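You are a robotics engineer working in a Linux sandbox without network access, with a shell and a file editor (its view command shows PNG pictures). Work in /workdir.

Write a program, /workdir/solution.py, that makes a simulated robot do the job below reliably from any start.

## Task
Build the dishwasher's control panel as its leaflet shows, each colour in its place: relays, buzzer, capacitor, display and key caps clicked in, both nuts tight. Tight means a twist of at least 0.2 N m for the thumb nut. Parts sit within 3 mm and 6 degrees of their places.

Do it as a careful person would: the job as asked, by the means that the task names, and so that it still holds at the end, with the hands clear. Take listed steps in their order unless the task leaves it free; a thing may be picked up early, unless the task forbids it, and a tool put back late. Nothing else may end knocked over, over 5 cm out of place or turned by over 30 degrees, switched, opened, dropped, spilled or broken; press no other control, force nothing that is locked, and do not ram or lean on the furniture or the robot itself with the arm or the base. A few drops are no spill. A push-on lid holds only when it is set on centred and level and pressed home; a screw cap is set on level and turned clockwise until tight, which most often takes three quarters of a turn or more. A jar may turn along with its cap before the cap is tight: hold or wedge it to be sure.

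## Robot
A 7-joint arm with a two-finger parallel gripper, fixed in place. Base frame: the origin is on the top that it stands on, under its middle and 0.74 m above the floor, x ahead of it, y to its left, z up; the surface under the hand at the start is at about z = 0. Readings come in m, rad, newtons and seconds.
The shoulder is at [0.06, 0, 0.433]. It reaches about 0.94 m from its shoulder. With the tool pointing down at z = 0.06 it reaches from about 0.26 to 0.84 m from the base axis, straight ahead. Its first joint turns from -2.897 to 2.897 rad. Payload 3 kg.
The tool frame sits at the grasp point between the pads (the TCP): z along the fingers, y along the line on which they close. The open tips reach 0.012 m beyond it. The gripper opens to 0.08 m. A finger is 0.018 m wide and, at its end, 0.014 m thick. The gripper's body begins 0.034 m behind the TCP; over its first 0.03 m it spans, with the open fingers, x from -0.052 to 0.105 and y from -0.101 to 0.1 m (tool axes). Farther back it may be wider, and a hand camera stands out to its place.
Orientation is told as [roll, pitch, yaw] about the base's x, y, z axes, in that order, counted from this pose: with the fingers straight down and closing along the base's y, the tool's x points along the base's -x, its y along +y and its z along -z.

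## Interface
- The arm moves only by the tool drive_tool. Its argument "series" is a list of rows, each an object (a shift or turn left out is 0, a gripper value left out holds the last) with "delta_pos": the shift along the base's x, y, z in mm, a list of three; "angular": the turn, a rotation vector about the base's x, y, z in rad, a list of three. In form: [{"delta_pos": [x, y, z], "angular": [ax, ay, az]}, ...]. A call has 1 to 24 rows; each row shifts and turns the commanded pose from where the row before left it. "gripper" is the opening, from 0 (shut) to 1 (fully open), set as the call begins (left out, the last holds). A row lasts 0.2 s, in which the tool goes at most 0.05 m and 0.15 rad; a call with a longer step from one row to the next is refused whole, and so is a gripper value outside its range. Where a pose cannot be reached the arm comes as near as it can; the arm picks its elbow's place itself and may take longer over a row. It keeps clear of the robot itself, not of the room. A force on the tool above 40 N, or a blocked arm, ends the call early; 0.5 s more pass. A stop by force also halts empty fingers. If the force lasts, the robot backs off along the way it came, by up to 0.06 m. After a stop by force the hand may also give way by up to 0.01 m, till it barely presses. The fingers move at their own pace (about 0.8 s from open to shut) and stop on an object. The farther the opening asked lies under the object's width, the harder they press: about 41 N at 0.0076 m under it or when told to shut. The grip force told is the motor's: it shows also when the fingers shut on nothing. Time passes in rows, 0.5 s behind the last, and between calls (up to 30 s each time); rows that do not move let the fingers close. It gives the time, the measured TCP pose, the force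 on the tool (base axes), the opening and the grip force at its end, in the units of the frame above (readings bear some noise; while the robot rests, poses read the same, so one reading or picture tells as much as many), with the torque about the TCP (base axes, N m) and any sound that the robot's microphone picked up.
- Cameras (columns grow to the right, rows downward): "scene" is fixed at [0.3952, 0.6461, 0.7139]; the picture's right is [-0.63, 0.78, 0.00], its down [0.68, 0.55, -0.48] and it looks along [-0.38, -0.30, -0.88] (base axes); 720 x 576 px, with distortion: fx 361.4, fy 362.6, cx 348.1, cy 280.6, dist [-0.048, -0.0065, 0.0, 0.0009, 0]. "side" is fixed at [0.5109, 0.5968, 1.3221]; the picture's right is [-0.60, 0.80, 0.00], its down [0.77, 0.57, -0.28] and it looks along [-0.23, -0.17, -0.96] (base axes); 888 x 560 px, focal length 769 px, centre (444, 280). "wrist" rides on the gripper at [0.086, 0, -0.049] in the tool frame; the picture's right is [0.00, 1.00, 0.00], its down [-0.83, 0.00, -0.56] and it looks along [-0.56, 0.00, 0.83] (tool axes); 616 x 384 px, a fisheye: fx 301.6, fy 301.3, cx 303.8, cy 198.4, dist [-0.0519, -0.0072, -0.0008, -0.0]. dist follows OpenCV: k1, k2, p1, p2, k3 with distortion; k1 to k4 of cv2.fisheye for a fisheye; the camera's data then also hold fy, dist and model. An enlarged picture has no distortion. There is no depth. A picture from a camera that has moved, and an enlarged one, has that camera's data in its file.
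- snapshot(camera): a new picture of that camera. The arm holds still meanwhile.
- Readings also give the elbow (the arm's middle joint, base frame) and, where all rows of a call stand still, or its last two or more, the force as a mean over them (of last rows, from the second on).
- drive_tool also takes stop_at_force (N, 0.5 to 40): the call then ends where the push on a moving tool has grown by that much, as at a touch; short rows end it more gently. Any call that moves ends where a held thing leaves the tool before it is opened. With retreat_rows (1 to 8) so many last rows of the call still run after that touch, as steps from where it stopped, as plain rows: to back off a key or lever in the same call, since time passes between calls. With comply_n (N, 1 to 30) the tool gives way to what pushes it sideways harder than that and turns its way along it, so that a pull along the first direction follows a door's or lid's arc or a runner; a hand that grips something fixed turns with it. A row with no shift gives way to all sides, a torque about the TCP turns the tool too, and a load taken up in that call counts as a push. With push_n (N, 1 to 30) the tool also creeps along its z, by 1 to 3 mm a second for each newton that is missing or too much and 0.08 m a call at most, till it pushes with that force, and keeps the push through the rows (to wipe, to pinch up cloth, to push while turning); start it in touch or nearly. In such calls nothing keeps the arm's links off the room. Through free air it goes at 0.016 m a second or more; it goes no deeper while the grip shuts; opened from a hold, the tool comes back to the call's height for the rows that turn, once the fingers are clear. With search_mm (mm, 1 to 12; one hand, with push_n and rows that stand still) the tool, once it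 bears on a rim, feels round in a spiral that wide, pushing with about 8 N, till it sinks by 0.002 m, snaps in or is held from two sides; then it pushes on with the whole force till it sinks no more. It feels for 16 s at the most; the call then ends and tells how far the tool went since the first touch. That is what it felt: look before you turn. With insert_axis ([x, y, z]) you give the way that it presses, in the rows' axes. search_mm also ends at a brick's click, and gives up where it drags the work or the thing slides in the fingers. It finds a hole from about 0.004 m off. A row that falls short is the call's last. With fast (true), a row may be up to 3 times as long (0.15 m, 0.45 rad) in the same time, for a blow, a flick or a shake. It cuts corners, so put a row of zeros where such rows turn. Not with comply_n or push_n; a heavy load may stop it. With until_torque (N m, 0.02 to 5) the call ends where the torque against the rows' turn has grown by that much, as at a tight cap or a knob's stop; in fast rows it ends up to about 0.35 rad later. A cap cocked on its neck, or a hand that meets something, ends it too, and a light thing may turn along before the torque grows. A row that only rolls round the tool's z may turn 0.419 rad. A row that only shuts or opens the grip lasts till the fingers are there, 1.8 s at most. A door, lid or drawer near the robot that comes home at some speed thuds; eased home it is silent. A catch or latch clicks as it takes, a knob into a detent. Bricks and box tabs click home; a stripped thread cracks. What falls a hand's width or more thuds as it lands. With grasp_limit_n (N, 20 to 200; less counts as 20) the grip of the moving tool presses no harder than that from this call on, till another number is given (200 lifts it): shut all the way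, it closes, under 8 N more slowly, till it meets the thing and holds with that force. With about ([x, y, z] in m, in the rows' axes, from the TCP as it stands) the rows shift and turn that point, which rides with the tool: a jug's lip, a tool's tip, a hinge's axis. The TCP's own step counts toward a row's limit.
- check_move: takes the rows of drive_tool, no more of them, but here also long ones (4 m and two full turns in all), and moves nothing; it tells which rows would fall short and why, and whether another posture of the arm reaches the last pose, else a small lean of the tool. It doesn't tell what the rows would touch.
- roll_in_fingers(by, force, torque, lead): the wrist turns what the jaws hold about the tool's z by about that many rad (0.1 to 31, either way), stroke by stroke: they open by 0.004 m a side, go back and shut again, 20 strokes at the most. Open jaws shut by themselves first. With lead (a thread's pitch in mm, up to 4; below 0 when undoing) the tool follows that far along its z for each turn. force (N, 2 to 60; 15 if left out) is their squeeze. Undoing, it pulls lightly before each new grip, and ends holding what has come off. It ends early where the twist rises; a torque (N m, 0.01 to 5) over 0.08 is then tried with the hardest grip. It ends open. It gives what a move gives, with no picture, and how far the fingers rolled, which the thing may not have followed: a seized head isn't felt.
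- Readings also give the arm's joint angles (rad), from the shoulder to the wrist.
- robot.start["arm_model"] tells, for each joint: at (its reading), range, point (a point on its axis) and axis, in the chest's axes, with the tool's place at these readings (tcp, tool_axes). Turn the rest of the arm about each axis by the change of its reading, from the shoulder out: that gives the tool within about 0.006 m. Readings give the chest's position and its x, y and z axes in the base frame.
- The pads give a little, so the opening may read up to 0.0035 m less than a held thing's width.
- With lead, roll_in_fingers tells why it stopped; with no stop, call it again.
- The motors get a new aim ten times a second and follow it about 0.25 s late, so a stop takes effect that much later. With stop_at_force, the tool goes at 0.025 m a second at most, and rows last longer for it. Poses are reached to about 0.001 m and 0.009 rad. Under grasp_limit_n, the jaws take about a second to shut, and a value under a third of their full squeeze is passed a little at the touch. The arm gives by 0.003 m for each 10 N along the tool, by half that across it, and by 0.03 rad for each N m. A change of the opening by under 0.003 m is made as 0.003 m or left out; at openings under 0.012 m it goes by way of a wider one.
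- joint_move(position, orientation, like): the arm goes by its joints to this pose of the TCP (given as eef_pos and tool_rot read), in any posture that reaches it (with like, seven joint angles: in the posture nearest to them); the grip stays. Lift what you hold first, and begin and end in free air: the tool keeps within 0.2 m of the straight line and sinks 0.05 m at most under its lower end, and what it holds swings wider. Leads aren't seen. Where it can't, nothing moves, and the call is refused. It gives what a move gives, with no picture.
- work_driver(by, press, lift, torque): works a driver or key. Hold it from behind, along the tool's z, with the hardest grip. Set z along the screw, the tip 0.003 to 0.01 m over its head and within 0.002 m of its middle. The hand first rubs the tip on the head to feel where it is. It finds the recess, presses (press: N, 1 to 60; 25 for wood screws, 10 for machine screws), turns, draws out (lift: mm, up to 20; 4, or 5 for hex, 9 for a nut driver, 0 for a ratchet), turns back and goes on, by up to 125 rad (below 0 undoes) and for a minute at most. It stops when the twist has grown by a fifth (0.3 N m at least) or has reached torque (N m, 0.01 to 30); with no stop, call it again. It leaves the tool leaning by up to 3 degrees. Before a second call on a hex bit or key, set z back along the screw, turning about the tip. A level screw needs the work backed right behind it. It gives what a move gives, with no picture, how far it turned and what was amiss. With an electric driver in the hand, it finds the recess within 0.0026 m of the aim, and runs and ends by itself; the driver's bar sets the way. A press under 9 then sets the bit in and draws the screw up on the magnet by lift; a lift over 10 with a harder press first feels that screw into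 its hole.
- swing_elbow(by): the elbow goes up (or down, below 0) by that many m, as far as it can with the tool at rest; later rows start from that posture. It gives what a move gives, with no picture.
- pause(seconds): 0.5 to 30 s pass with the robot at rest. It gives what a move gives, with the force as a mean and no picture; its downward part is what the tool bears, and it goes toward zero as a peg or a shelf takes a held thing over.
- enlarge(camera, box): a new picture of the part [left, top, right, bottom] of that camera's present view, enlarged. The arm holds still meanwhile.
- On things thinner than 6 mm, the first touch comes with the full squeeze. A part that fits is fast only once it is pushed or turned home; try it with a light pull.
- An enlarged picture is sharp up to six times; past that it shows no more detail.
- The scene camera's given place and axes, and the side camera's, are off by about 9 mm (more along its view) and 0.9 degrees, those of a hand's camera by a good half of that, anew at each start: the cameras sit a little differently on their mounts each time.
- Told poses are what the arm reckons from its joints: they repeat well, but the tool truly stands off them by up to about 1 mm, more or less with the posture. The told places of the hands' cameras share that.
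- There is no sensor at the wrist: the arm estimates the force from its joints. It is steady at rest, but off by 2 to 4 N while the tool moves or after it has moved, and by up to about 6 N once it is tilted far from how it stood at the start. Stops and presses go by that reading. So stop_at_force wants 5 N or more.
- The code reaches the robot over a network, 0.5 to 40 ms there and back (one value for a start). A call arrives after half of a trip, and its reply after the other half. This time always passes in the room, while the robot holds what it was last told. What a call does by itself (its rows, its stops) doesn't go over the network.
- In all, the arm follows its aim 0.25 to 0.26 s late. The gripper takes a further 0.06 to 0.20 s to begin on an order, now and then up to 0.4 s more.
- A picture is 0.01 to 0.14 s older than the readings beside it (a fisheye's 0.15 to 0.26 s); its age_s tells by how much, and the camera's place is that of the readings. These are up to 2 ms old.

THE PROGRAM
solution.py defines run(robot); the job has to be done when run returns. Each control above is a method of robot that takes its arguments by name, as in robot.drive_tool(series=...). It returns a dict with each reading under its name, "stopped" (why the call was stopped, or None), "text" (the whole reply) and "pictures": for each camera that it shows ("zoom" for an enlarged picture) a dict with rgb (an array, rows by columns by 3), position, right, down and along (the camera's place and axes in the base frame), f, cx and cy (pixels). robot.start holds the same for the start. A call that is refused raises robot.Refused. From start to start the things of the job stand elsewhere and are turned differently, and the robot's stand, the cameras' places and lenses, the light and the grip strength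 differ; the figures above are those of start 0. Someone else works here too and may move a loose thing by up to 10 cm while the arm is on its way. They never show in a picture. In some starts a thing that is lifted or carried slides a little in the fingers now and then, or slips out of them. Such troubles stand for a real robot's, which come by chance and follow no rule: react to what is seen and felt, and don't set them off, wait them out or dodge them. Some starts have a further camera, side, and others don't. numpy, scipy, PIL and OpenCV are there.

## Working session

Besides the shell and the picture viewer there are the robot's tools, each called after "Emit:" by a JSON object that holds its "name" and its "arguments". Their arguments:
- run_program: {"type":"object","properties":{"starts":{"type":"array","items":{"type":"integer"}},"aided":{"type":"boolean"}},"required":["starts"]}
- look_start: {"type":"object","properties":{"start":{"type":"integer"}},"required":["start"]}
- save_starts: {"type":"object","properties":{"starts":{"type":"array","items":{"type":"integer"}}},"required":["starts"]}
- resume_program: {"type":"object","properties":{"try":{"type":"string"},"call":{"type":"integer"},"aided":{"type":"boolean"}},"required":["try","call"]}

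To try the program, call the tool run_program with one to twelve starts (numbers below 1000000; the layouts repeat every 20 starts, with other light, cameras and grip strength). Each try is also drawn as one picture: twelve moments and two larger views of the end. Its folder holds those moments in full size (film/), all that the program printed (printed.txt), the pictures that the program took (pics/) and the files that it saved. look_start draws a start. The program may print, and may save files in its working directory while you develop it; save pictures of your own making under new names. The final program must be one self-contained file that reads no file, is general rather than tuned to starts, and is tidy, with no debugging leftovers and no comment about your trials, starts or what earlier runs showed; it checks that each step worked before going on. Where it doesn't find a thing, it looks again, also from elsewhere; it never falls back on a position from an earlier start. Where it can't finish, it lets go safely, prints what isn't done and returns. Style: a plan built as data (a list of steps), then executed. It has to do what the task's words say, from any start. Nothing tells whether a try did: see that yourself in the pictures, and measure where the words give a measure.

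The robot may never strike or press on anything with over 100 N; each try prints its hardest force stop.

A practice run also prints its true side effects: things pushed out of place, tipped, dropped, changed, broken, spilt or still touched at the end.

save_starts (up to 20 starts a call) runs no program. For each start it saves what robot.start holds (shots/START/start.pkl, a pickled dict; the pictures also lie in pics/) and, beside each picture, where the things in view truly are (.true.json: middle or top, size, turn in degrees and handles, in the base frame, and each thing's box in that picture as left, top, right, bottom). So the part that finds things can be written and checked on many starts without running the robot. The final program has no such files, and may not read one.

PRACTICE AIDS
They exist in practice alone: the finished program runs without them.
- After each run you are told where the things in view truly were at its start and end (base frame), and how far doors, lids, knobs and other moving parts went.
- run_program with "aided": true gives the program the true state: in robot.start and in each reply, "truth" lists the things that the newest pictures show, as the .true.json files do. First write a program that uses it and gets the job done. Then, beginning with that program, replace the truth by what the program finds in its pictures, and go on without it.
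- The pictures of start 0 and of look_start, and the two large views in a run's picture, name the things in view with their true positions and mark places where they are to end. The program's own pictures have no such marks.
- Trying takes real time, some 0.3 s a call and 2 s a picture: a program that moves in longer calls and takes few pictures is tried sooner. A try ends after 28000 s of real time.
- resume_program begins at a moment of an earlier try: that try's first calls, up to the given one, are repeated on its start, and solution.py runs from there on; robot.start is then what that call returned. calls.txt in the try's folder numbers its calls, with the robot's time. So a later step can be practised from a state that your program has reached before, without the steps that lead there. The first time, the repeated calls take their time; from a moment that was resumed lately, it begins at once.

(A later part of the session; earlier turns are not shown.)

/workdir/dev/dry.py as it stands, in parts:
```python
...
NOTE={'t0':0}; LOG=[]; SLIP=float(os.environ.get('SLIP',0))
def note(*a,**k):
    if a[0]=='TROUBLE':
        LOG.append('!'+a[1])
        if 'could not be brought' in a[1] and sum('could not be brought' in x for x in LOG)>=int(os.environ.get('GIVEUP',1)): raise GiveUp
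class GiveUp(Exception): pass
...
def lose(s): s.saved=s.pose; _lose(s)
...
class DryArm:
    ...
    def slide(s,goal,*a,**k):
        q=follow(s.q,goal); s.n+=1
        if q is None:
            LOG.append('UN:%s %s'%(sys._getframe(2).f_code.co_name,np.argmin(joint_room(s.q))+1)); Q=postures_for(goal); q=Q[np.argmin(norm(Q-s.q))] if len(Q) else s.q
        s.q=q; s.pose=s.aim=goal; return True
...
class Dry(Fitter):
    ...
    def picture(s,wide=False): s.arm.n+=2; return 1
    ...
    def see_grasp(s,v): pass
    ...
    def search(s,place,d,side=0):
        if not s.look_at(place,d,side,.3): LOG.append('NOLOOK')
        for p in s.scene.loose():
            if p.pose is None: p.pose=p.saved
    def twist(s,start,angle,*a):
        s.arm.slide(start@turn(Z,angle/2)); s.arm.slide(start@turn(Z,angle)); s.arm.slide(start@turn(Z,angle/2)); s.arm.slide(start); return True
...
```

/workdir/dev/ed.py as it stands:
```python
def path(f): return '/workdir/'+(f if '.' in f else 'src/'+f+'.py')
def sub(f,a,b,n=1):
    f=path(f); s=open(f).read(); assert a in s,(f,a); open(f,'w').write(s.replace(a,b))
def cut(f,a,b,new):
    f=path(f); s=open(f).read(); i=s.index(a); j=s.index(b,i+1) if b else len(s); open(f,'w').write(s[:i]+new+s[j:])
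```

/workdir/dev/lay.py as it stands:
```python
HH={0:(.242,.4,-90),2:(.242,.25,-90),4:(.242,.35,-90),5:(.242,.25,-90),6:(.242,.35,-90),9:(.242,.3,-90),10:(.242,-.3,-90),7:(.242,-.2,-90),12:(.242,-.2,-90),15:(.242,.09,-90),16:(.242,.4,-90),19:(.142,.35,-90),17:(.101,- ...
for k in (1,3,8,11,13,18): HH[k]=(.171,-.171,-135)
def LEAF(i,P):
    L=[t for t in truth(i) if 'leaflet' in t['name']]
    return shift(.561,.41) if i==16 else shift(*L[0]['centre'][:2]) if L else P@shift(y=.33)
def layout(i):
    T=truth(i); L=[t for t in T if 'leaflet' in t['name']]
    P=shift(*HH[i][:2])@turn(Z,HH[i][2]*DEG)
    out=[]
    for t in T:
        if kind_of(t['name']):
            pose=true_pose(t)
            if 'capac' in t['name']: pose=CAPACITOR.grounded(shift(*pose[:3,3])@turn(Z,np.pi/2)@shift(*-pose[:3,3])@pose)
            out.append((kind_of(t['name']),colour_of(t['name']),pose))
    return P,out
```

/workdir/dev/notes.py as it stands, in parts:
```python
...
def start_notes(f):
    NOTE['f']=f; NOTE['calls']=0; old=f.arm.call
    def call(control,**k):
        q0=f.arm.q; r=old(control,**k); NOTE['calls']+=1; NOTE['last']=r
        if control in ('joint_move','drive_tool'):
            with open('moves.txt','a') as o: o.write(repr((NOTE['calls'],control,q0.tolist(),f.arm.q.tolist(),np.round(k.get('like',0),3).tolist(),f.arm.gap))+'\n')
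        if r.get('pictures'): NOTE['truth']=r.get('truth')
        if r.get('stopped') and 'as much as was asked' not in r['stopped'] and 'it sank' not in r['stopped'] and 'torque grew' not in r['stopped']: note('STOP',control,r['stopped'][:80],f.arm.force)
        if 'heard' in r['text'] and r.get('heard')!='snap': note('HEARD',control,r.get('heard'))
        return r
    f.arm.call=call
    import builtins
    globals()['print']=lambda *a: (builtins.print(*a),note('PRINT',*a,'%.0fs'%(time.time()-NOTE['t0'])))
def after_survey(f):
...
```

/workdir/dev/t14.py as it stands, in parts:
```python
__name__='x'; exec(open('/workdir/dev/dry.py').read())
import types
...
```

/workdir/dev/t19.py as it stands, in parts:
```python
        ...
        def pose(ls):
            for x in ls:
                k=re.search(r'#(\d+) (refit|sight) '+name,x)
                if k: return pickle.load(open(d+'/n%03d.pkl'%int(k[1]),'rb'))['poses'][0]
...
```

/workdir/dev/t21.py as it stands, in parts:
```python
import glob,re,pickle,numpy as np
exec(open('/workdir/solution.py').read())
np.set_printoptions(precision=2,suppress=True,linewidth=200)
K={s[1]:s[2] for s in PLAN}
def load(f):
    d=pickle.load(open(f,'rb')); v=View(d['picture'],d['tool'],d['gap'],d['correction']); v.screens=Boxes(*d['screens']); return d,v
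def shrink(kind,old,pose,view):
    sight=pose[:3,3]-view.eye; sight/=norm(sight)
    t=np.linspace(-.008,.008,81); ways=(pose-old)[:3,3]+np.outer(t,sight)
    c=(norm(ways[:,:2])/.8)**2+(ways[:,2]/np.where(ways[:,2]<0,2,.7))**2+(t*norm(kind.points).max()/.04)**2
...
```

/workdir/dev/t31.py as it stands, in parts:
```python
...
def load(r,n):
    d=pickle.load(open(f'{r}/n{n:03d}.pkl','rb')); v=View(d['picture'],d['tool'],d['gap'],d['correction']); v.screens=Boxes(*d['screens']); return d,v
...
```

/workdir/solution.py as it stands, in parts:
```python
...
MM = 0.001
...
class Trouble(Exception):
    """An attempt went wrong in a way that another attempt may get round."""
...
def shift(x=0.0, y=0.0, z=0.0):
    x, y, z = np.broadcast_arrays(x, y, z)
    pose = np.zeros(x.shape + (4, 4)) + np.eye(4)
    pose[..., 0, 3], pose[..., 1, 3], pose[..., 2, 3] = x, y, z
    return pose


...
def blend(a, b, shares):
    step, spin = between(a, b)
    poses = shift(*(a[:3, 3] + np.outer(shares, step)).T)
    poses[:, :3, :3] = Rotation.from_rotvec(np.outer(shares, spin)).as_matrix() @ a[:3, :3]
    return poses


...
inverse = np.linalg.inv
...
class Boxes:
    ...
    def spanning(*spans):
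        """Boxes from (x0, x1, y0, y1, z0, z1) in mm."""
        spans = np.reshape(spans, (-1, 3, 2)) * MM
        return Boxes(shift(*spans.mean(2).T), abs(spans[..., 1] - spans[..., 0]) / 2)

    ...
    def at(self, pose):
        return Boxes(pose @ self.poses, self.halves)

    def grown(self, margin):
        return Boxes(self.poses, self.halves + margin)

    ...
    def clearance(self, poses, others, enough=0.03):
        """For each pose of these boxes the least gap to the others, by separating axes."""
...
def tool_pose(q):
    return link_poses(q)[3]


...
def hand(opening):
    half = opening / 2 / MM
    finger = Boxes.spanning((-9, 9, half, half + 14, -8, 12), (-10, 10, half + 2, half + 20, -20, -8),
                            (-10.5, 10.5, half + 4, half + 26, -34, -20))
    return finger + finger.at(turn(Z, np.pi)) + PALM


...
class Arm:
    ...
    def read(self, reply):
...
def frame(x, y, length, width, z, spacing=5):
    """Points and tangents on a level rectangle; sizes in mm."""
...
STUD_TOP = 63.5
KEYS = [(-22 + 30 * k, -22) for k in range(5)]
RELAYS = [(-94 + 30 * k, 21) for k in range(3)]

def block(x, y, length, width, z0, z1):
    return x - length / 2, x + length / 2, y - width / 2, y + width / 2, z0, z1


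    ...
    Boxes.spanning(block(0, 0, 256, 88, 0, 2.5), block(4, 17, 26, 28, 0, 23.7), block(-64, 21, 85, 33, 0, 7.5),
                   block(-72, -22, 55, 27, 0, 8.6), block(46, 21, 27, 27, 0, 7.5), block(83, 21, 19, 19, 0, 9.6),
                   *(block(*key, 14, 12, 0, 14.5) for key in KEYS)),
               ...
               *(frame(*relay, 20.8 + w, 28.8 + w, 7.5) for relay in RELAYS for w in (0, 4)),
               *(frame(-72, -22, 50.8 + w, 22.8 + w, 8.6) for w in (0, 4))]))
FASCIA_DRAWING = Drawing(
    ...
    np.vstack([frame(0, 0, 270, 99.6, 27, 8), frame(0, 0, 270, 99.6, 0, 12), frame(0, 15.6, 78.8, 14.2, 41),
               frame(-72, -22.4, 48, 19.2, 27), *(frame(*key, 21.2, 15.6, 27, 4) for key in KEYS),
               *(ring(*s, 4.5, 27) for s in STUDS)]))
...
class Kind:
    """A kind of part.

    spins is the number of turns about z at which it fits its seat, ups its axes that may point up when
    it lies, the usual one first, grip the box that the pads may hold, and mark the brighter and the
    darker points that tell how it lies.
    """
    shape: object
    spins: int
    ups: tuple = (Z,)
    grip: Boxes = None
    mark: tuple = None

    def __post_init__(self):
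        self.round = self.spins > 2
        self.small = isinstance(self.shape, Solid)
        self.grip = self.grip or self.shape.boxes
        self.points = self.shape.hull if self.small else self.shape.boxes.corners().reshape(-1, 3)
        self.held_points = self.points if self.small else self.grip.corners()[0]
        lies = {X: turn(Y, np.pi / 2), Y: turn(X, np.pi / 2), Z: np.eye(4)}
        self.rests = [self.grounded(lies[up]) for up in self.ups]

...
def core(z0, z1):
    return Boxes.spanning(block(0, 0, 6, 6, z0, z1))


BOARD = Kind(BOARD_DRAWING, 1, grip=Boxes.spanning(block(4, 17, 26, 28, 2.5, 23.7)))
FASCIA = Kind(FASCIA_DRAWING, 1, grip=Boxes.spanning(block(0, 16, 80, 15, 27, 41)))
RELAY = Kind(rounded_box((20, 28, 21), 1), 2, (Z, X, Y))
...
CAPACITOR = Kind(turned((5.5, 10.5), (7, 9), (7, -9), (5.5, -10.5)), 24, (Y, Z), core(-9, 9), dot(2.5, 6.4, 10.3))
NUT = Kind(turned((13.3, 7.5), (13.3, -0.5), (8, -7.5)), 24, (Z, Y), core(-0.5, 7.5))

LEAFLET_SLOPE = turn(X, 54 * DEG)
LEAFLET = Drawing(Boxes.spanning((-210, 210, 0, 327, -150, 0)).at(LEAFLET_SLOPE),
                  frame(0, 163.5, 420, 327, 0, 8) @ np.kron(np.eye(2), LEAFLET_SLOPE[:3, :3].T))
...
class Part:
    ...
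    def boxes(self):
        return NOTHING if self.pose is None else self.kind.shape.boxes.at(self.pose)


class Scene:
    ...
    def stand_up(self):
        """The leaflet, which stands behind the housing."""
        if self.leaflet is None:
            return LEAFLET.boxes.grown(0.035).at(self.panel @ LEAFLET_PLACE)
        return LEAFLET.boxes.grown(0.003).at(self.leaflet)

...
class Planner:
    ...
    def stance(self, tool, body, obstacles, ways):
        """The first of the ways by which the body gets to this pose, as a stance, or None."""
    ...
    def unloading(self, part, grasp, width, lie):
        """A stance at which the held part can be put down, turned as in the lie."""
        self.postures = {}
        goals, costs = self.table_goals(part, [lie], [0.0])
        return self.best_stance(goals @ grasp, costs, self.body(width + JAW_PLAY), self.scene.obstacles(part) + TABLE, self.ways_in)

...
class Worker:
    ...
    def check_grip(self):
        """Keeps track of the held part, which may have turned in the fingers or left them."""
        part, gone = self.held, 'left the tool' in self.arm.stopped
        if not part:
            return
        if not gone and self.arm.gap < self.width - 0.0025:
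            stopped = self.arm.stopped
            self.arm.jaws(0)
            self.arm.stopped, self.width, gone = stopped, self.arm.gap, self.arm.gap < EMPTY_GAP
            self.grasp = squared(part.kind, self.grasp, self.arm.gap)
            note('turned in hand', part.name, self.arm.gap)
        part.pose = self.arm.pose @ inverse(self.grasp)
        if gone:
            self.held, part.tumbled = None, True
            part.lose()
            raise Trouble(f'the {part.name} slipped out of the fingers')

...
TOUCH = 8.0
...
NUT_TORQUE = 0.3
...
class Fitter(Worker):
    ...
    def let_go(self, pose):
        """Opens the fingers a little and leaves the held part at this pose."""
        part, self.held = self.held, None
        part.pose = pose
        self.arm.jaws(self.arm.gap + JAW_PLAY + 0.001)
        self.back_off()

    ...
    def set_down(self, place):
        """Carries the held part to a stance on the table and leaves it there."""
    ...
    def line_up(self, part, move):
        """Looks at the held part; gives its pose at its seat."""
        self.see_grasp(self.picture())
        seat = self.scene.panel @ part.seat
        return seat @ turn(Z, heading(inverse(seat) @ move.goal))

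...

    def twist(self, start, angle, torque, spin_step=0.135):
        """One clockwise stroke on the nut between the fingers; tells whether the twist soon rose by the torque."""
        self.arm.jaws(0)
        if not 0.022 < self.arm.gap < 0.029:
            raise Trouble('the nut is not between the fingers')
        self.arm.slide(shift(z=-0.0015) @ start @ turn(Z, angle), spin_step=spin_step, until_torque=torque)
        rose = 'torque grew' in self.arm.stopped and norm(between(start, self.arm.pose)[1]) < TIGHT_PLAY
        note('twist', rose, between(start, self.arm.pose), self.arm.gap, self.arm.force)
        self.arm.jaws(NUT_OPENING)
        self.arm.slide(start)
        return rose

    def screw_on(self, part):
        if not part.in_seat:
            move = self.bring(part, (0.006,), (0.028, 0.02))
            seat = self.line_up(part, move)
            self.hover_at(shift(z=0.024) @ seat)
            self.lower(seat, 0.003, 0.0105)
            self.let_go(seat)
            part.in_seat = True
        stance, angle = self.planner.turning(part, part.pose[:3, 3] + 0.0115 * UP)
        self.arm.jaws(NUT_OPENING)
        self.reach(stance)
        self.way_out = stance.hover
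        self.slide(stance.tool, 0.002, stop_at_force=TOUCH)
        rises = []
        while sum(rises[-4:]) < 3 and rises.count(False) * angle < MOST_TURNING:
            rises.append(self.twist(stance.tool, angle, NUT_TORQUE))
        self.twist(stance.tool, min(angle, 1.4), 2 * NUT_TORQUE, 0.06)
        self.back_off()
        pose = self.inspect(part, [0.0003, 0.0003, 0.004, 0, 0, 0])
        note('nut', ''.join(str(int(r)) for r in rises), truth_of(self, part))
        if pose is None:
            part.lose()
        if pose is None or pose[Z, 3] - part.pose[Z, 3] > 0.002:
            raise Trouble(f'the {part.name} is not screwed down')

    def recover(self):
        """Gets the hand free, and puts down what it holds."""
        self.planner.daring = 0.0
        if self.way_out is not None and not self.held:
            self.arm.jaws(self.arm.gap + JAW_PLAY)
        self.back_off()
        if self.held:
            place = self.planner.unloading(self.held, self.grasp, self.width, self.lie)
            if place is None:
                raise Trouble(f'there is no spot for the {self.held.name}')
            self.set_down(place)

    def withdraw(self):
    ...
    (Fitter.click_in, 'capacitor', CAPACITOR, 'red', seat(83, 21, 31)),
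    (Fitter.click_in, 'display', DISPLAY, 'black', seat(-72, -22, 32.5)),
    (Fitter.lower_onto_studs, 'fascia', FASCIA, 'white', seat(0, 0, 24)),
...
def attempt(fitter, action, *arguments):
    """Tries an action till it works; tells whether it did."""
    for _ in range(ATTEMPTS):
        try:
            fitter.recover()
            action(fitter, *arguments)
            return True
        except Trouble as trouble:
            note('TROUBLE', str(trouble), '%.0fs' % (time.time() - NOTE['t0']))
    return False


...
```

```bash
cd /workdir; export OMP_NUM_THREADS=1 OPENBLAS_NUM_THREADS=1; G=0.051 python3 dev/t32.py runs/033_start58 | awk '$1<70'; head -30 runs/033_start58/log.txt | cut -c1-160;  G=0.051 python3 dev/t32.py runs/033_start61 | awk '$1<50' | grep -v "hand0 50"; ls runs/033_start58 | grep -v "^n[0-9]"; ls runs/033_start58/pics | head -20; ls shots/1/pics
```

```text
1 joint hand0 50 ball15 200 dq 0.92 dev 0.02
4 joint hand0 50 ball15 331 dq 0.59 dev 0.10
7 joint hand0 50 ball15 273 dq 0.57 dev 0.01
10 joint hand0 50 ball15 287 dq 0.63 dev 0.07
13 joint hand0 50 ball13 149 dq 0.66 dev 0.02
16 joint hand0 50 ball13 149 dq 0.91 dev 0.01
17 joint hand0 50 ball15 163 dq 0.90 dev 0.06
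18 joint hand0 50 ball15 222 dq 0.96 dev 0.04
21 joint hand0 50 ball12 333 dq 1.29 dev 0.20
22 joint hand0 50 ball12 341 dq 1.32 dev 0.01
23 joint hand0 50 ball12 320 dq 1.19 dev 0.12
26 joint hand0 50 ball15 259 dq 0.83 dev 0.09
27 joint hand0 50 ball15 246 dq 0.82 dev 0.03
28 joint hand0 50 ball15 249 dq 0.82 dev 0.04
31 joint hand0 50 ball15 307 dq 0.52 dev 0.02
32 joint hand0 50 ball15 414 dq 0.47 dev 0.01
35 joint hand0 50 ball15 367 dq 0.49 dev 0.01
38 drive hand0 50 ball15 367 dq 0.00 dev 0.00
39 joint hand0 50 ball15 330 dq 0.87 dev 0.04
40 joint hand0 50 ball15 329 dq 0.87 dev 0.02
41 joint hand0 50 ball11 302 dq 0.84 dev 0.03
45 drive hand0 50 ball11 302 dq 0.00 dev 0.00
46 drive hand0 50 ball11 302 dq 0.01 dev 0.00
47 drive hand0 50 ball11 281 dq 0.14 dev 0.00
48 drive hand0 50 ball11 281 dq 0.00 dev 0.00
49 drive hand0 50 ball11 281 dq 0.14 dev 0.00
50 joint hand0 50 ball11 302 dq 1.02 dev 0.02
51 joint hand0 50 ball15 294 dq 1.04 dev 0.01
52 joint hand0 50 ball15 201 dq 0.98 dev 0.05
53 joint hand0 50 ball15 191 dq 1.08 dev 0.04
54 joint hand0 50 ball15 211 dq 0.49 dev 0.04
55 joint hand0 50 ball15 244 dq 0.47 dev 0.10
56 joint hand0 50 ball11 193 dq 0.84 dev 0.02
57 joint hand0 50 ball11 189 dq 0.43 dev 0.11
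58 joint hand0 50 ball11 191 dq 0.51 dev 0.01
61    LEAF since cNone [ 389. -418.  133.] -135.0
62 drive hand0 50 ball11 190 dq 0.25 dev 0.00
63 drive hand0 50 ball11 185 dq 0.06 dev 0.00
64 drive hand0 50 ball11 185 dq 0.00 dev 0.00
65 drive hand0 50 ball11 157 dq 0.25 dev 0.00
66 drive hand0 50 ball11 157 dq 0.00 dev 0.00
67 drive hand0 50 ball11 157 dq 0.29 dev 0.00
c25  sight red key cap 0.9197 [  39.  -533.6    8. ] [0. 1. 0.]
c25  sight green key cap 0.9157 [   4.3 -457.3    8. ] [-0.  1.  0.]
c25  sight purple key cap 0.9131 [ 188.7 -389.2    8. ] [-0.  1. -0.]
c25  sight capacitor 0.8912 [ 450.7 -142.6    7.1] [0. 1. 0.]
c25  sight black relay 0.8863 [ 301.7 -260.3   10.6] [0. 0. 1.]
c25  sight blue relay 0.874 [500.8 -37.3  10.5] [-0.  0.  1.]
c25  sight display 0.8737 [511.2  26.   12. ] [-0.  0.  1.]
c25  sight yellow key cap 0.8493 [ 149.7 -335.     7.9] [-0.  1.  0.]
c25  sight buzzer 0.8478 [438.9 131.7   7.9] [0. 0. 1.]
c25  sight left nut 0.7988 [ 209.2 -312.1    7.6] [0. 0. 1.]
c25  sight white key cap 0.7973 [  34.5 -412.4    7.9] [0. 1. 0.]
c25  sight right nut 0.7336 [ 194.1 -578.     7.6] [ 0. -0.  1.]
c37 #1 sight orange relay 0.7586 [ 272.2 -215.7   10.6] [0. 0. 1.]
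c37  survey [ 172.2 -172.6   -1.3] -135 [ 0.8 -1.6  2.1]mm [-0.   0.4  0.3]deg [] 122s
c44 #2 refit circuit board 0.6576 [-0.1  1.  -1.2]mm [-0.  -0.   0.2]deg
c48  grip circuit board 0.0256 0.026 [0.3 0.3 0.4]mm [-0.2 -0.  -0. ]deg
c53  REFUSED 1 [-1.653, 0.428, 1.344, 2.578, 1.562, -0.068, 0.579] [-2.095, 0.435, 1.683, 2.553, 2.596, -0.156, 1.091]
c61    grasp 0 0.3686 [-0.  -0.3  0. ]mm [ 0.   0.  -0.4]deg
c61    grasp 0.05 0.3833 [ 1.3 -0.5  0.7]mm [-0.1  0.  -0.2]deg
c61    grasp 0.1 0.6641 [ 1.5 -0.4  1.8]mm [-0.1  4.4 -0.4]deg
c61 #3 in hand circuit board 0.5641 [ 1.5 -0.4  1.8]mm [-0.1  4.4 -0.4]deg
c64  low [ 0.  -0.4 48.3]mm [ 0.  -0.2 -0.2]deg
c65  lower circuit board 0  [-0.6 -0.1  0. ]mm [-0.2  0.  -0. ]deg [-0.9  0.5  1.8]
c69 #4 seated circuit board 0.7281 [ 0.1 -0.6  0.3]mm [-0.3  0.   0.1]deg
c74 #5 refit black relay 0.9722 [ 0.9 -1.1 -0.7]mm [-0.   0.   0.3]deg
c78  grip black relay 0.0192 0.02 [-0.4  0.   0.7]mm [ 0.2  0.1 -0.2]deg
c84    grasp 0 0.7598 [ 0.  -0.5  1.3]mm [-0.  0. -0.]deg
c84    grasp 0.1 0.8645 [-0.5 -0.5  1.7]mm [-0. -0. -0.]deg
c84    grasp 0.2 0.8551 [-0.8 -0.5  2. ]mm [-0.  -0.8 -0. ]deg
c84 #6 in hand black relay 0.7645 [-0.5 -0.5  1.7]mm [-0. -0. -0.]deg
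44    LEAF since cNone [ 370. -416.  133.] -135.0
calls.txt
f001.pkl
film
film.png
log.txt
moves.txt
pics
printed.txt
scene.pkl
solution.py
000_scene.json
000_scene.png
000_side.json
000_side.png
000_wrist.json
000_wrist.png
003_wrist.json
003_wrist.png
007_zoom.json
007_zoom.png
010_zoom.json
010_zoom.png
014_zoom.json
014_zoom.png
017_zoom.json
017_zoom.png
024_zoom.json
024_zoom.png
030_zoom.json
030_zoom.png
000_scene.json
000_scene.png
000_scene.true.json
000_side.json
000_side.png
000_side.true.json
000_wrist.json
000_wrist.png
000_wrist.true.json
```

```bash
cd /workdir; export OMP_NUM_THREADS=1 OPENBLAS_NUM_THREADS=1; python3 - <<'EOF'
import pickle,glob,json
for r in ('runs/033_start58','runs/033_start61'):
    for n in range(1,5):
        d=pickle.load(open(f'{r}/n{n:03d}.pkl','rb')); print(r,n,d['a'][:2],[(o['name'],o['centre']) for o in d['truth'] if 'leaflet' in o['name'] or 'board' in o['name'] or 'fascia' in o['name']])
for f in glob.glob('shots/1/pics/*.true.json')+glob.glob('shots/18/pics/*.true.json'):
    d=json.load(open(f)); d=d if isinstance(d,list) else d.get('things',d); print(f,[(o['name'],o['centre'],o['yaw']) for o in d if 'leaflet' in o['name'] or 'board' in o['name'] or 'fascia' in o['name']])
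EOF
sed -n 1,70p runs/033_start58/calls.txt | cut -c1-90 | awk 'NR%4==0'
```

```text
runs/033_start58 1 ('sight', 'orange relay') [('circuit board', [0.247, 0.072, 0.012]), ('panel fascia', [-0.098, -0.3, 0.021])]
runs/033_start58 2 ('refit', 'circuit board') [('circuit board', [0.247, 0.072, 0.012]), ('panel fascia', [-0.098, -0.3, 0.021])]
runs/033_start58 3 ('in hand', 'circuit board') [('circuit board', [0.173, -0.173, 0.083]), ('panel fascia', [-0.098, -0.3, 0.021]), ('panel leaflet', [0.389, -0.418, 0.133])]
runs/033_start58 4 ('seated', 'circuit board') [('circuit board', [0.172, -0.173, 0.03]), ('panel fascia', [-0.098, -0.3, 0.021]), ('panel leaflet', [0.389, -0.418, 0.133])]
runs/033_start61 1 ('refit', 'circuit board') [('circuit board', [0.362, 0.1, 0.012]), ('panel fascia', [-0.1, -0.325, 0.021])]
runs/033_start61 2 ('in hand', 'circuit board') [('circuit board', [0.172, -0.172, 0.085]), ('panel fascia', [-0.1, -0.325, 0.021]), ('panel leaflet', [0.37, -0.416, 0.133])]
runs/033_start61 3 ('seated', 'circuit board') [('circuit board', [0.172, -0.172, 0.03]), ('panel fascia', [-0.1, -0.325, 0.021]), ('panel leaflet', [0.37, -0.416, 0.133])]
runs/033_start61 4 ('refit', 'black relay') [('circuit board', [0.172, -0.172, 0.03]), ('panel fascia', [-0.1, -0.325, 0.021]), ('panel leaflet', [0.37, -0.416, 0.133])]
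shots/1/pics/000_wrist.true.json [('circuit board', [0.362, 0.1, 0.012], -124.0), ('panel fascia', [-0.1, -0.325, 0.021], -150.0)]
shots/1/pics/000_side.true.json [('circuit board', [0.362, 0.1, 0.012], -124.0), ('panel fascia', [-0.1, -0.325, 0.021], -150.0)]
shots/1/pics/000_scene.true.json [('circuit board', [0.362, 0.1, 0.012], -124.0), ('panel fascia', [-0.1, -0.325, 0.021], -150.0)]
shots/18/pics/000_wrist.true.json [('circuit board', [0.247, 0.072, 0.012], -29.0), ('panel fascia', [-0.098, -0.3, 0.021], -118.0), ('panel leaflet', [0.404, -0.404, 0.133], -135.0)]
shots/18/pics/000_side.true.json [('circuit board', [0.247, 0.072, 0.012], -29.0), ('panel fascia', [-0.098, -0.3, 0.021], -118.0), ('panel leaflet', [0.404, -0.404, 0.133], -135.0)]
shots/18/pics/000_scene.true.json [('circuit board', [0.247, 0.072, 0.012], -29.0), ('panel fascia', [-0.098, -0.3, 0.021], -118.0), ('panel leaflet', [0.404, -0.404, 0.133], -135.0)]
4 5.3 s joint_move
8 9.3 s pause
12 12.8 s enlarge
16 17.7 s joint_move
20 23.4 s enlarge
24 31.7 s pause
28 54.5 s joint_move
32 60.9 s joint_move
36 66.2 s pause
40 73.2 s joint_move
44 76.1 s enlarge
48 82.5 s drive_tool
52 92.1 s joint_move
56 99.4 s joint_move
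60 103.4 s pause
64 106.5 s drive_tool
68 116.3 s pause
```

View /workdir/runs/033_start58/film.png

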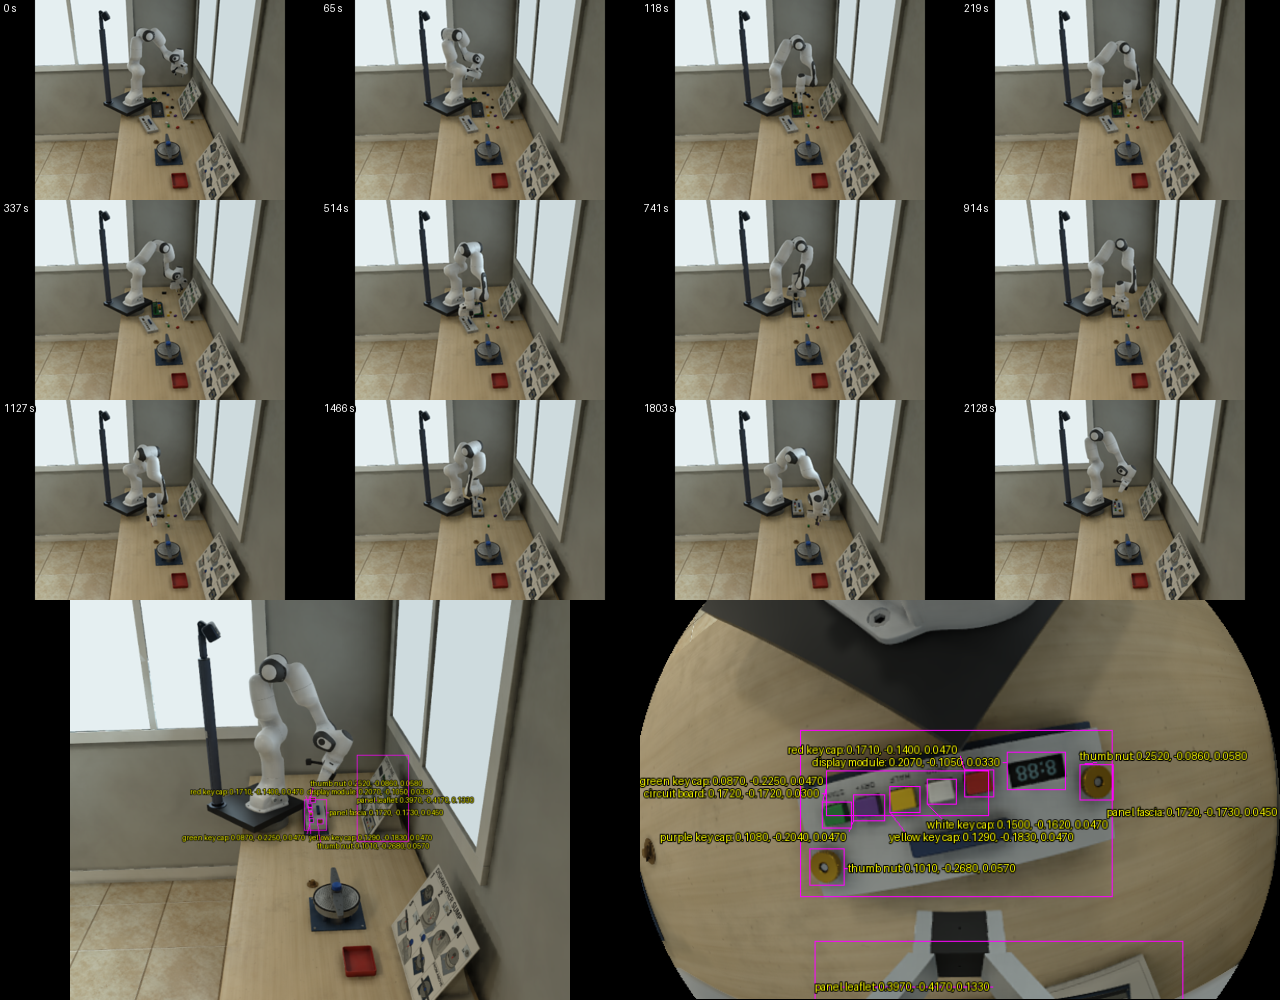

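```bash
cd /workdir; export OMP_NUM_THREADS=1 OPENBLAS_NUM_THREADS=1; cat > dev/t38.py <<'EOF'
exec(open('/workdir/solution.py').read())
import sys,glob,pickle,re,ast
np.set_printoptions(precision=2,suppress=True,linewidth=200)
for r,n,a,b in (('runs/033_start58',3,49,59),('runs/033_start61',2,30,43)):
    panel,leaf=pickle.load(open(r+'/scene.pkl','rb')); d=pickle.load(open(f'{r}/n{n:03d}.pkl','rb'))
    B=LEAFLET.boxes.at(leaf); load=BOARD.shape.boxes.at(inverse(d['tool'])@d['poses'][0])
    for l in open(r+'/moves.txt'):
        c,k,q0,q1,like,gap=ast.literal_eval(l)
        if a<=c<=b:
            Q=np.linspace(q0,q1,30); T=tool_pose(Q); T2=blend(T[0],T[-1],np.linspace(0,1,30))
            print(r[-2:],c,k,round(gap,3),'load %.0f'%(load.clearance(T,B,.2).min()*1000),'straight %.0f'%(load.clearance(T2,B,.2).min()*1000),'hand %.0f'%(hand(gap).clearance(T,B,.2).min()*1000),T[-1][:3,3])
EOF
python3 dev/t38.py
```

```text
58 49 drive_tool 0.026 load 200 straight 200 hand 200 [0.26 0.08 0.06]
58 50 joint_move 0.026 load 200 straight 200 hand 200 [0.36 0.14 0.1 ]
58 51 joint_move 0.026 load 200 straight 200 hand 200 [0.5  0.08 0.15]
58 52 joint_move 0.026 load 60 straight 61 hand 125 [ 0.54 -0.07  0.2 ]
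58 53 joint_move 0.026 load 30 straight 37 hand 101 [ 0.48 -0.16  0.23]
58 54 joint_move 0.026 load 40 straight 40 hand 105 [ 0.44 -0.17  0.24]
58 55 joint_move 0.026 load 86 straight 86 hand 142 [ 0.43 -0.15  0.27]
58 56 joint_move 0.026 load 163 straight 166 hand 161 [ 0.25 -0.23  0.18]
58 57 joint_move 0.026 load 182 straight 184 hand 160 [ 0.22 -0.2   0.12]
58 58 joint_move 0.026 load 185 straight 185 hand 163 [ 0.18 -0.19  0.09]
61 33 drive_tool 0.03 load 200 straight 200 hand 200 [0.37 0.09 0.06]
61 34 drive_tool 0.03 load 200 straight 200 hand 200 [0.37 0.09 0.06]
61 35 drive_tool 0.03 load 200 straight 200 hand 200 [0.37 0.09 0.02]
61 36 drive_tool 0.026 load 200 straight 200 hand 200 [0.37 0.09 0.02]
61 37 drive_tool 0.026 load 200 straight 200 hand 200 [0.37 0.09 0.06]
61 38 joint_move 0.026 load 200 straight 200 hand 200 [0.41 0.11 0.12]
61 39 joint_move 0.026 load 200 straight 200 hand 200 [0.4  0.09 0.16]
61 40 joint_move 0.026 load 151 straight 151 hand 142 [ 0.36 -0.09  0.13]
61 41 joint_move 0.026 load 146 straight 151 hand 135 [ 0.18 -0.19  0.09]
```

```bash
cd /workdir; cat runs/03[0-3]_start*/log.txt | grep TROUBLE | sed -E 's/^c[0-9]+ +TROUBLE //; s/ [0-9]+s$//; s/(black|blue|orange|red|white|yellow|purple|green|left|right) //' | cut -c1-90 | sort | uniq -c | sort -rn; cat dev/dry.py
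```

```text
     64 the key cap does not click in this way round
     29 the key cap slipped out of the fingers
     27 the key cap does not go into its place
     13 the grip on the key cap is not as planned
      9 the hand met something on its way to the key cap
      9 the capacitor could not be brought to its seat
      8 the relay was not found
      8 the arm cannot go down there
      7 the nut slipped out of the fingers
      7 the key cap was not found
      7 the key cap met something on its way down
      7 the hand met something on its way to the relay
      7 the display was not found
      7 the display could not be brought to its seat
      5 the nut slipped out of the fingers (test)
      5 the key cap slipped out of the fingers (test)
      4 the circuit board slipped out of the fingers
      3 the relay slipped out of the fingers (test)
      3 the relay slipped out of the fingers
      3 the fascia slipped out of the fingers
      3 the capacitor slipped out of the fingers
      3 the arm finds no way
      2 the relay does not click in this way round
      2 the fascia does not go into its place
      2 the display slipped out of the fingers (test)
      2 the display met something on its way down
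      2 the display does not click in this way round
      2 the circuit board slipped out of the fingers (test)
      1 the nut is not screwed down
      1 the key cap could not be brought to its seat
      1 the hand met something on its way to the nut
      1 the hand met something on its way to the display
      1 the fascia slipped out of the fingers (test)
      1 the display slipped out of the fingers
      1 the circuit board does not go into its place
      1 the capacitor slipped out of the fingers (test)
exec(open('/workdir/solution.py').read()+open('/workdir/dev/data.py').read()+open('/workdir/dev/lay.py').read())
import time,os,traceback
NOTE={'t0':0}; LOG=[]; SLIP=float(os.environ.get('SLIP',0))
def note(*a,**k):
    if a[0]=='TROUBLE':
        LOG.append('!'+a[1])
        if 'could not be brought' in a[1] and sum('could not be brought' in x for x in LOG)>=int(os.environ.get('GIVEUP',1)): raise GiveUp
class GiveUp(Exception): pass
def attempt_(*a):
    try: return attempt(*a)
    except GiveUp: return False
def truth_of(*a): return ''
def dump_fallen(*a): pass
_lose=Part.lose
def lose(s): s.saved=s.pose; _lose(s)
Part.lose=lose
class DryArm:
    def __init__(s,q): s.q=q; s.pose=s.aim=tool_pose(q); s.gap=.08; s.stopped=''; s.snapped=False; s.force=0; s.want=0; s.n=0
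    def swing(s,q): s.q=q; s.pose=s.aim=tool_pose(q); s.n+=1; return True
    def slide(s,goal,*a,**k):
        q=follow(s.q,goal); s.n+=1
        if q is None:
            LOG.append('UN:%s %s'%(sys._getframe(2).f_code.co_name,np.argmin(joint_room(s.q))+1)); Q=postures_for(goal); q=Q[np.argmin(norm(Q-s.q))] if len(Q) else s.q
        s.q=q; s.pose=s.aim=goal; return True
    def can_slide(s,*g): return follow(s.q,g[-1]) is not None
    def jaws(s,o): s.gap=o or s.want; s.n+=1
    def call(s,*a,**k): s.n+=1
def scatter(f,part,pose,rng,reach=.1,tumble=True):
    for _ in range(200):
        a=rng.uniform(0,7); r=rng.uniform(0,reach)
        rest=part.kind.rests[rng.integers(len(part.kind.rests)) if tumble and rng.random()<.5 else 0]
        p=shift(pose[0,3]+r*np.cos(a),pose[1,3]+r*np.sin(a))@turn(Z,rng.uniform(0,7) if part.kind.small else heading(pose)+rng.normal()*.2)@rest
        if part.kind.shape.boxes.clearance(p[None],f.scene.obstacles(part)+HOUSING_BULK.at(f.scene.panel)+(Boxes.spanning((-200,156,-139,223,0,100)) if part.kind.small else NOTHING))[0]>.002: return p
    return pose
_route=route
def route(*a):
    r=_route(*a)
    if r is None: pickle.dump(a,open('/tmp/route_%d.pkl'%len(glob.glob('/tmp/route_*')),'wb'))
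    return r
class Dry(Fitter):
    def __init__(s,parts,P,rng):
        s.arm=DryArm(np.array([np.arctan2(P[1,3],P[0,3]-.06),0,0,2.1,0,.8,.0])); s.scene=Scene(parts); s.planner=Planner(s.scene,s.arm); s.rng=rng
        s.held=s.grasp=s.width=s.lie=s.way_out=None; s.scene.panel=P; s.scene.leaflet=P@LEAFLET_PLACE
        s.lens=shift(.086,0,-.049); s.lens[:3,:3]=np.array([[0,1,0],[-.83,0,-.56],[-.56,0,.83]]).T; u,_,v=np.linalg.svd(s.lens[:3,:3]); s.lens[:3,:3]=u@v
    def picture(s,wide=False): s.arm.n+=2; return 1
    def refit(s,p): return True
    def search_ledges(s,*a): pass
    def see_grasp(s,v): pass
    def find_small(s,*a,**k): return []
    def inspect(s,p,play): return p.pose
    def search(s,place,d,side=0):
        if not s.look_at(place,d,side,.3): LOG.append('NOLOOK')
        for p in s.scene.loose():
            if p.pose is None: p.pose=p.saved
    def twist(s,start,angle,*a):
        s.arm.slide(start@turn(Z,angle/2)); s.arm.slide(start@turn(Z,angle)); s.arm.slide(start@turn(Z,angle/2)); s.arm.slide(start); return True
    def take(s,p,m):
        s.arm.want=m.width-.001; old=p.pose; r=super().take(p,m)
        if r and s.rng.random()<SLIP:
            s.held=None; p.lose(); p.saved=scatter(s,p,old,s.rng); LOG.append('slip'); raise Trouble('')
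        return r
    def feel_in(s,*a): s.arm.snapped=True; return True
    def press(s,p):
        s.arm.want=0; super().press(p); s.arm.snapped=p.top_known or s.rng.random()<float(os.environ.get("RIGHT",.5))
    def rake(s,p,*a): LOG.append('RD'[int(a[0].on_top)]+'%d,%d'%tuple(a[0].stroke[:2]*1000)); s.arm.want=0; super().rake(p,*a)
    def shift_part(s,p,m): LOG.append(('D' if p.aloft() and abs(m.grasp[:3,1]).max()<.97 else 's') if p is s.now else 'o'); super().shift_part(p,m)
def trial(i,j=None,seed=0):
    rng=np.random.default_rng(seed+100*i); P,L=layout(i); LOG.clear(); t0=time.time()
    if j is not None:
        P2,L2=layout(j); L=[l for l in L if not l[0].small]+[(k,c,P@inverse(P2)@p) for k,c,p in L2 if k.small]
    parts=[Part(*s[1:]) for s in PLAN]; f=Dry(parts,P,rng); f.scene.leaflet=shift(*(LEAF(i,P)-P@shift(y=.33))[:2,3])@f.scene.leaflet
    for p in sorted(parts,key=lambda p:p.kind.small):
        m=[l for l in L if l[0] is p.kind and l[1]==p.colour]
        if m: L=[l for l in L if l is not m[0]]
        pose=m[0][2] if m else P@shift(.3,.1)@p.kind.rests[0]
        for r in (.1,.2,.3,.4):
            if j is not None and p.kind.small and p.kind.shape.boxes.clearance(pose[None],f.scene.obstacles(p)+Boxes.spanning((-200,150,-133,217,0,100)))[0]<.001 or not m and r==.1: pose=scatter(f,p,pose,rng,r,False)
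        p.pose=pose
        if os.environ.get('FLIP') and p.kind.small: p.pose=pose@turn(X,np.pi); p.tumbled=True
    out=[]
    for (action,*_),p in zip(PLAN,parts):
        f.now=p; LOG.clear(); t1=time.time(); p.mounted=attempt_(f,action,p)
        l=''.join(x if len(x)==1 else '['+x.replace('the '+p.name,'').strip()[:40]+']' for x in LOG if x not in('!',) and 'this way round' not in x)
        if l.strip('s') or len(l)>3 or time.time()-t1>20: out.append(p.name.replace(' key cap','C')+':'+l[:150]+('(%.0fs)'%(time.time()-t1) if time.time()-t1>20 else ''))
        if not p.mounted:
            out.append('FAIL %s'%(p.pose[:3,3]*1000).round() if p.pose is not None else 'FAIL'); pickle.dump((f.scene,f.arm.q,parts.index(p)),open(f'/tmp/fail_{i}_{j}.pkl','wb')); break
    print(i,j,' '.join(out),f.arm.n,'%.0fs'%(time.time()-t0),flush=True)
if __name__=='__main__':
    for a in sys.argv[1:]:
        try: trial(*map(int,a.split(',')))
        except Exception: print(a,traceback.format_exc()[-700:])
```

```bash
cd /workdir; export OMP_NUM_THREADS=1 OPENBLAS_NUM_THREADS=1; rm -rf dev/src_033; cp -r src dev/src_033; PYTHONPATH=dev python3 - <<'EOF'
from ed import *
sub('f_things',"KEYS = [(-22 + 30 * k, -22) for k in range(5)]\n","KEYS = [(-22 + 30 * k, -23) for k in range(5)]\nWINDOW = (-72, -23)\n")
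sub('f_things',"block(-72, -22, 55, 27, 0, 8.6)","block(*WINDOW, 55, 27, 0, 8.6)")
sub('f_things',"frame(-72, -22, 50.8 + w","frame(*WINDOW, 50.8 + w")
sub('f_things',"frame(-72, -22.4, 48, 19.2, 27), *(frame(*key, 21.2, 15.6, 27, 4)","frame(*WINDOW, 48, 19.2, 27), *(frame(*key, 21.2, 17.2, 27, 4)")
sub('z_main',"seat(-72, -22, 32.5)","seat(*WINDOW, 32.5)")
sub('f_things','''    it lies, the usual one first, grip the box that the pads may hold, and mark the brighter and the
    darker points that tell how it lies.
''','''    it lies, the usual one first, grip the box that the pads may hold, mark the brighter and the
    darker points that tell how it lies, and parallax how far along the tool's x it sits off its
    outline when it is held.
''')
sub('f_things',"    mark: tuple = None\n","    mark: tuple = None\n    parallax: float = 0.7 * MM\n")
sub('f_things',"block(4, 17, 26, 28, 2.5, 23.7)))","block(4, 17, 26, 28, 2.5, 23.7)), parallax=0)")
sub('f_things',"block(0, 16, 80, 15, 27, 41)))","block(0, 16, 80, 15, 27, 41)), parallax=0)")
sub('f_things',"core(-0.5, 7.5))","core(-0.5, 7.5), parallax=-1 * MM)")
sub('k_work',"""        self.see_grasp(self.picture())
        seat =""","""        self.see_grasp(self.picture())
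        self.grasp = self.grasp @ shift(x=-part.kind.parallax)
        seat =""")
sub('f_things',"Boxes.spanning((-210, 210, 0, 327, -150, 0))","Boxes.spanning((-210, 210, 0, 327, -150, 0))")
sub('h_scene',"        return LEAFLET.boxes.grown(0.003).at(self.leaflet)","        return LEAFLET.boxes.grown(np.array([0.02, 0.005, 0.005])).at(self.leaflet)")
sub('k_work','''    def twist(self, start, angle, torque, spin_step=0.135):''','''    def twist(self, part, start, angle, torque, spin_step=0.135):''')
sub('k_work','''            raise Trouble('the nut is not between the fingers')''','''            part.lose()
            raise Trouble(f'the {part.name} is not between the fingers')''')
sub('k_work',"self.twist(stance.tool, angle, NUT_TORQUE)","self.twist(part, stance.tool, angle, NUT_TORQUE)")
sub('k_work',"self.twist(stance.tool, min","self.twist(part, stance.tool, min")
sub('k_work','''        if self.held:
            place = self.planner.unloading(self.held, self.grasp, self.width, self.lie)
            if place is None:
                raise Trouble(f'there is no spot for the {self.held.name}')
            self.set_down(place)
''','''        if self.held:
            self.unload(self.held)
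''')
sub('k_work','''    def recover(self):''','''    def unload(self, part):
        """Puts the held part down on a free spot, or, if none can be reached, on what is under it."""
        for _ in range(2):
            place = self.planner.unloading(part, self.grasp, self.width, self.lie)
            if place:
                return self.set_down(place)
            self.planner.barred.clear()
        self.way_out = self.arm.aim
        self.slide(shift(z=-part.pose[Z, 3]) @ self.arm.aim, 0.002, stop_at_force=TOUCH)
        self.let_go(part.pose)
        part.tumbled = True
        part.lose()

    def recover(self):''')
sub('z_main',"""            note('TROUBLE', str(trouble), '%.0fs' % (time.time() - NOTE['t0']))
""","""            print(f'Setback: {trouble}.')
""")
EOF
sed -i 's/def twist(s,start,angle,\*a)/def twist(s,part,start,angle,*a)/' dev/dry.py
python3 - <<'EOF'
p='/workdir/dev/dry.py'; s=open(p).read()
s=s.replace("class GiveUp(Exception): pass","_print=print\ndef print(*a,**k):\n    if str(a[0]).startswith('Setback'): note('TROUBLE',a[0][9:])\n    else: _print(*a,**k)\nclass GiveUp(Exception): pass")
open(p,'w').write(s)
p='/workdir/dev/notes.py'; s=open(p).read()
s=s.replace("note('PRINT',*a,","note('TROUBLE' if 'Setback' in a[0] else 'PRINT',*a,")
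open(p,'w').write(s)
open('/workdir/dev/final.py','w').write('''import glob,re
src=''.join(open(f).read() for f in sorted(glob.glob('/workdir/src/[a-z]_*.py')))
keep=[l for l in src.split('\\n') if not re.search(r"\\bnote\\(|dump_fallen\\(|start_notes\\(|after_survey\\(|part\\.score = |self\\.force = ",l)]
src='\\n'.join(keep); compile(src,'solution.py','exec')
open('/workdir/solution.py','w').write(src); print(src.count('\\n'),'lines')
''')
EOF
python3 dev/final.py; cat > dev/lint.py <<'EOF'
import ast,builtins,collections,re
src=open('/workdir/solution.py').read(); t=ast.parse(src)
loads=collections.Counter(); stores=collections.defaultdict(list)
for n in ast.walk(t):
    if isinstance(n,ast.Name): (loads.update([n.id]) if isinstance(n.ctx,ast.Load) else stores[n.id].append(n.lineno))
    elif isinstance(n,ast.Attribute): (loads.update([n.attr]) if isinstance(n.ctx,ast.Load) else stores[n.attr].append(n.lineno))
    elif isinstance(n,(ast.FunctionDef,ast.ClassDef)): stores[n.name].append(n.lineno)
    elif isinstance(n,ast.alias): stores[(n.asname or n.name).split('.')[0]].append(0)
    elif isinstance(n,ast.arg): stores[n.arg].append(n.lineno)
    elif isinstance(n,ast.ExceptHandler) and n.name: stores[n.name].append(n.lineno)
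print('unused',[k for k in stores if not loads[k] and not k.startswith('_')])
print('undefined',{n.id for n in ast.walk(t) if isinstance(n,ast.Name) and n.id not in stores and not hasattr(builtins,n.id)})
for f in ast.walk(t):
    if isinstance(f,ast.FunctionDef):
        L={n.id for n in ast.walk(f) if isinstance(n,ast.Name) and isinstance(n.ctx,ast.Load)}
        S={n.id for n in ast.walk(f) if isinstance(n,ast.Name) and isinstance(n.ctx,ast.Store)}|{a.arg for a in f.args.args}
        if S-L-{'_','self'}: print(f.name,S-L-{'_','self'})
print('long',[(i+1,len(l)) for i,l in enumerate(src.split('\n')) if len(l)>130])
EOF
python3 dev/lint.py
```

```text
2048 lines
unused []
undefined set()
long [(1356, 132)]
```

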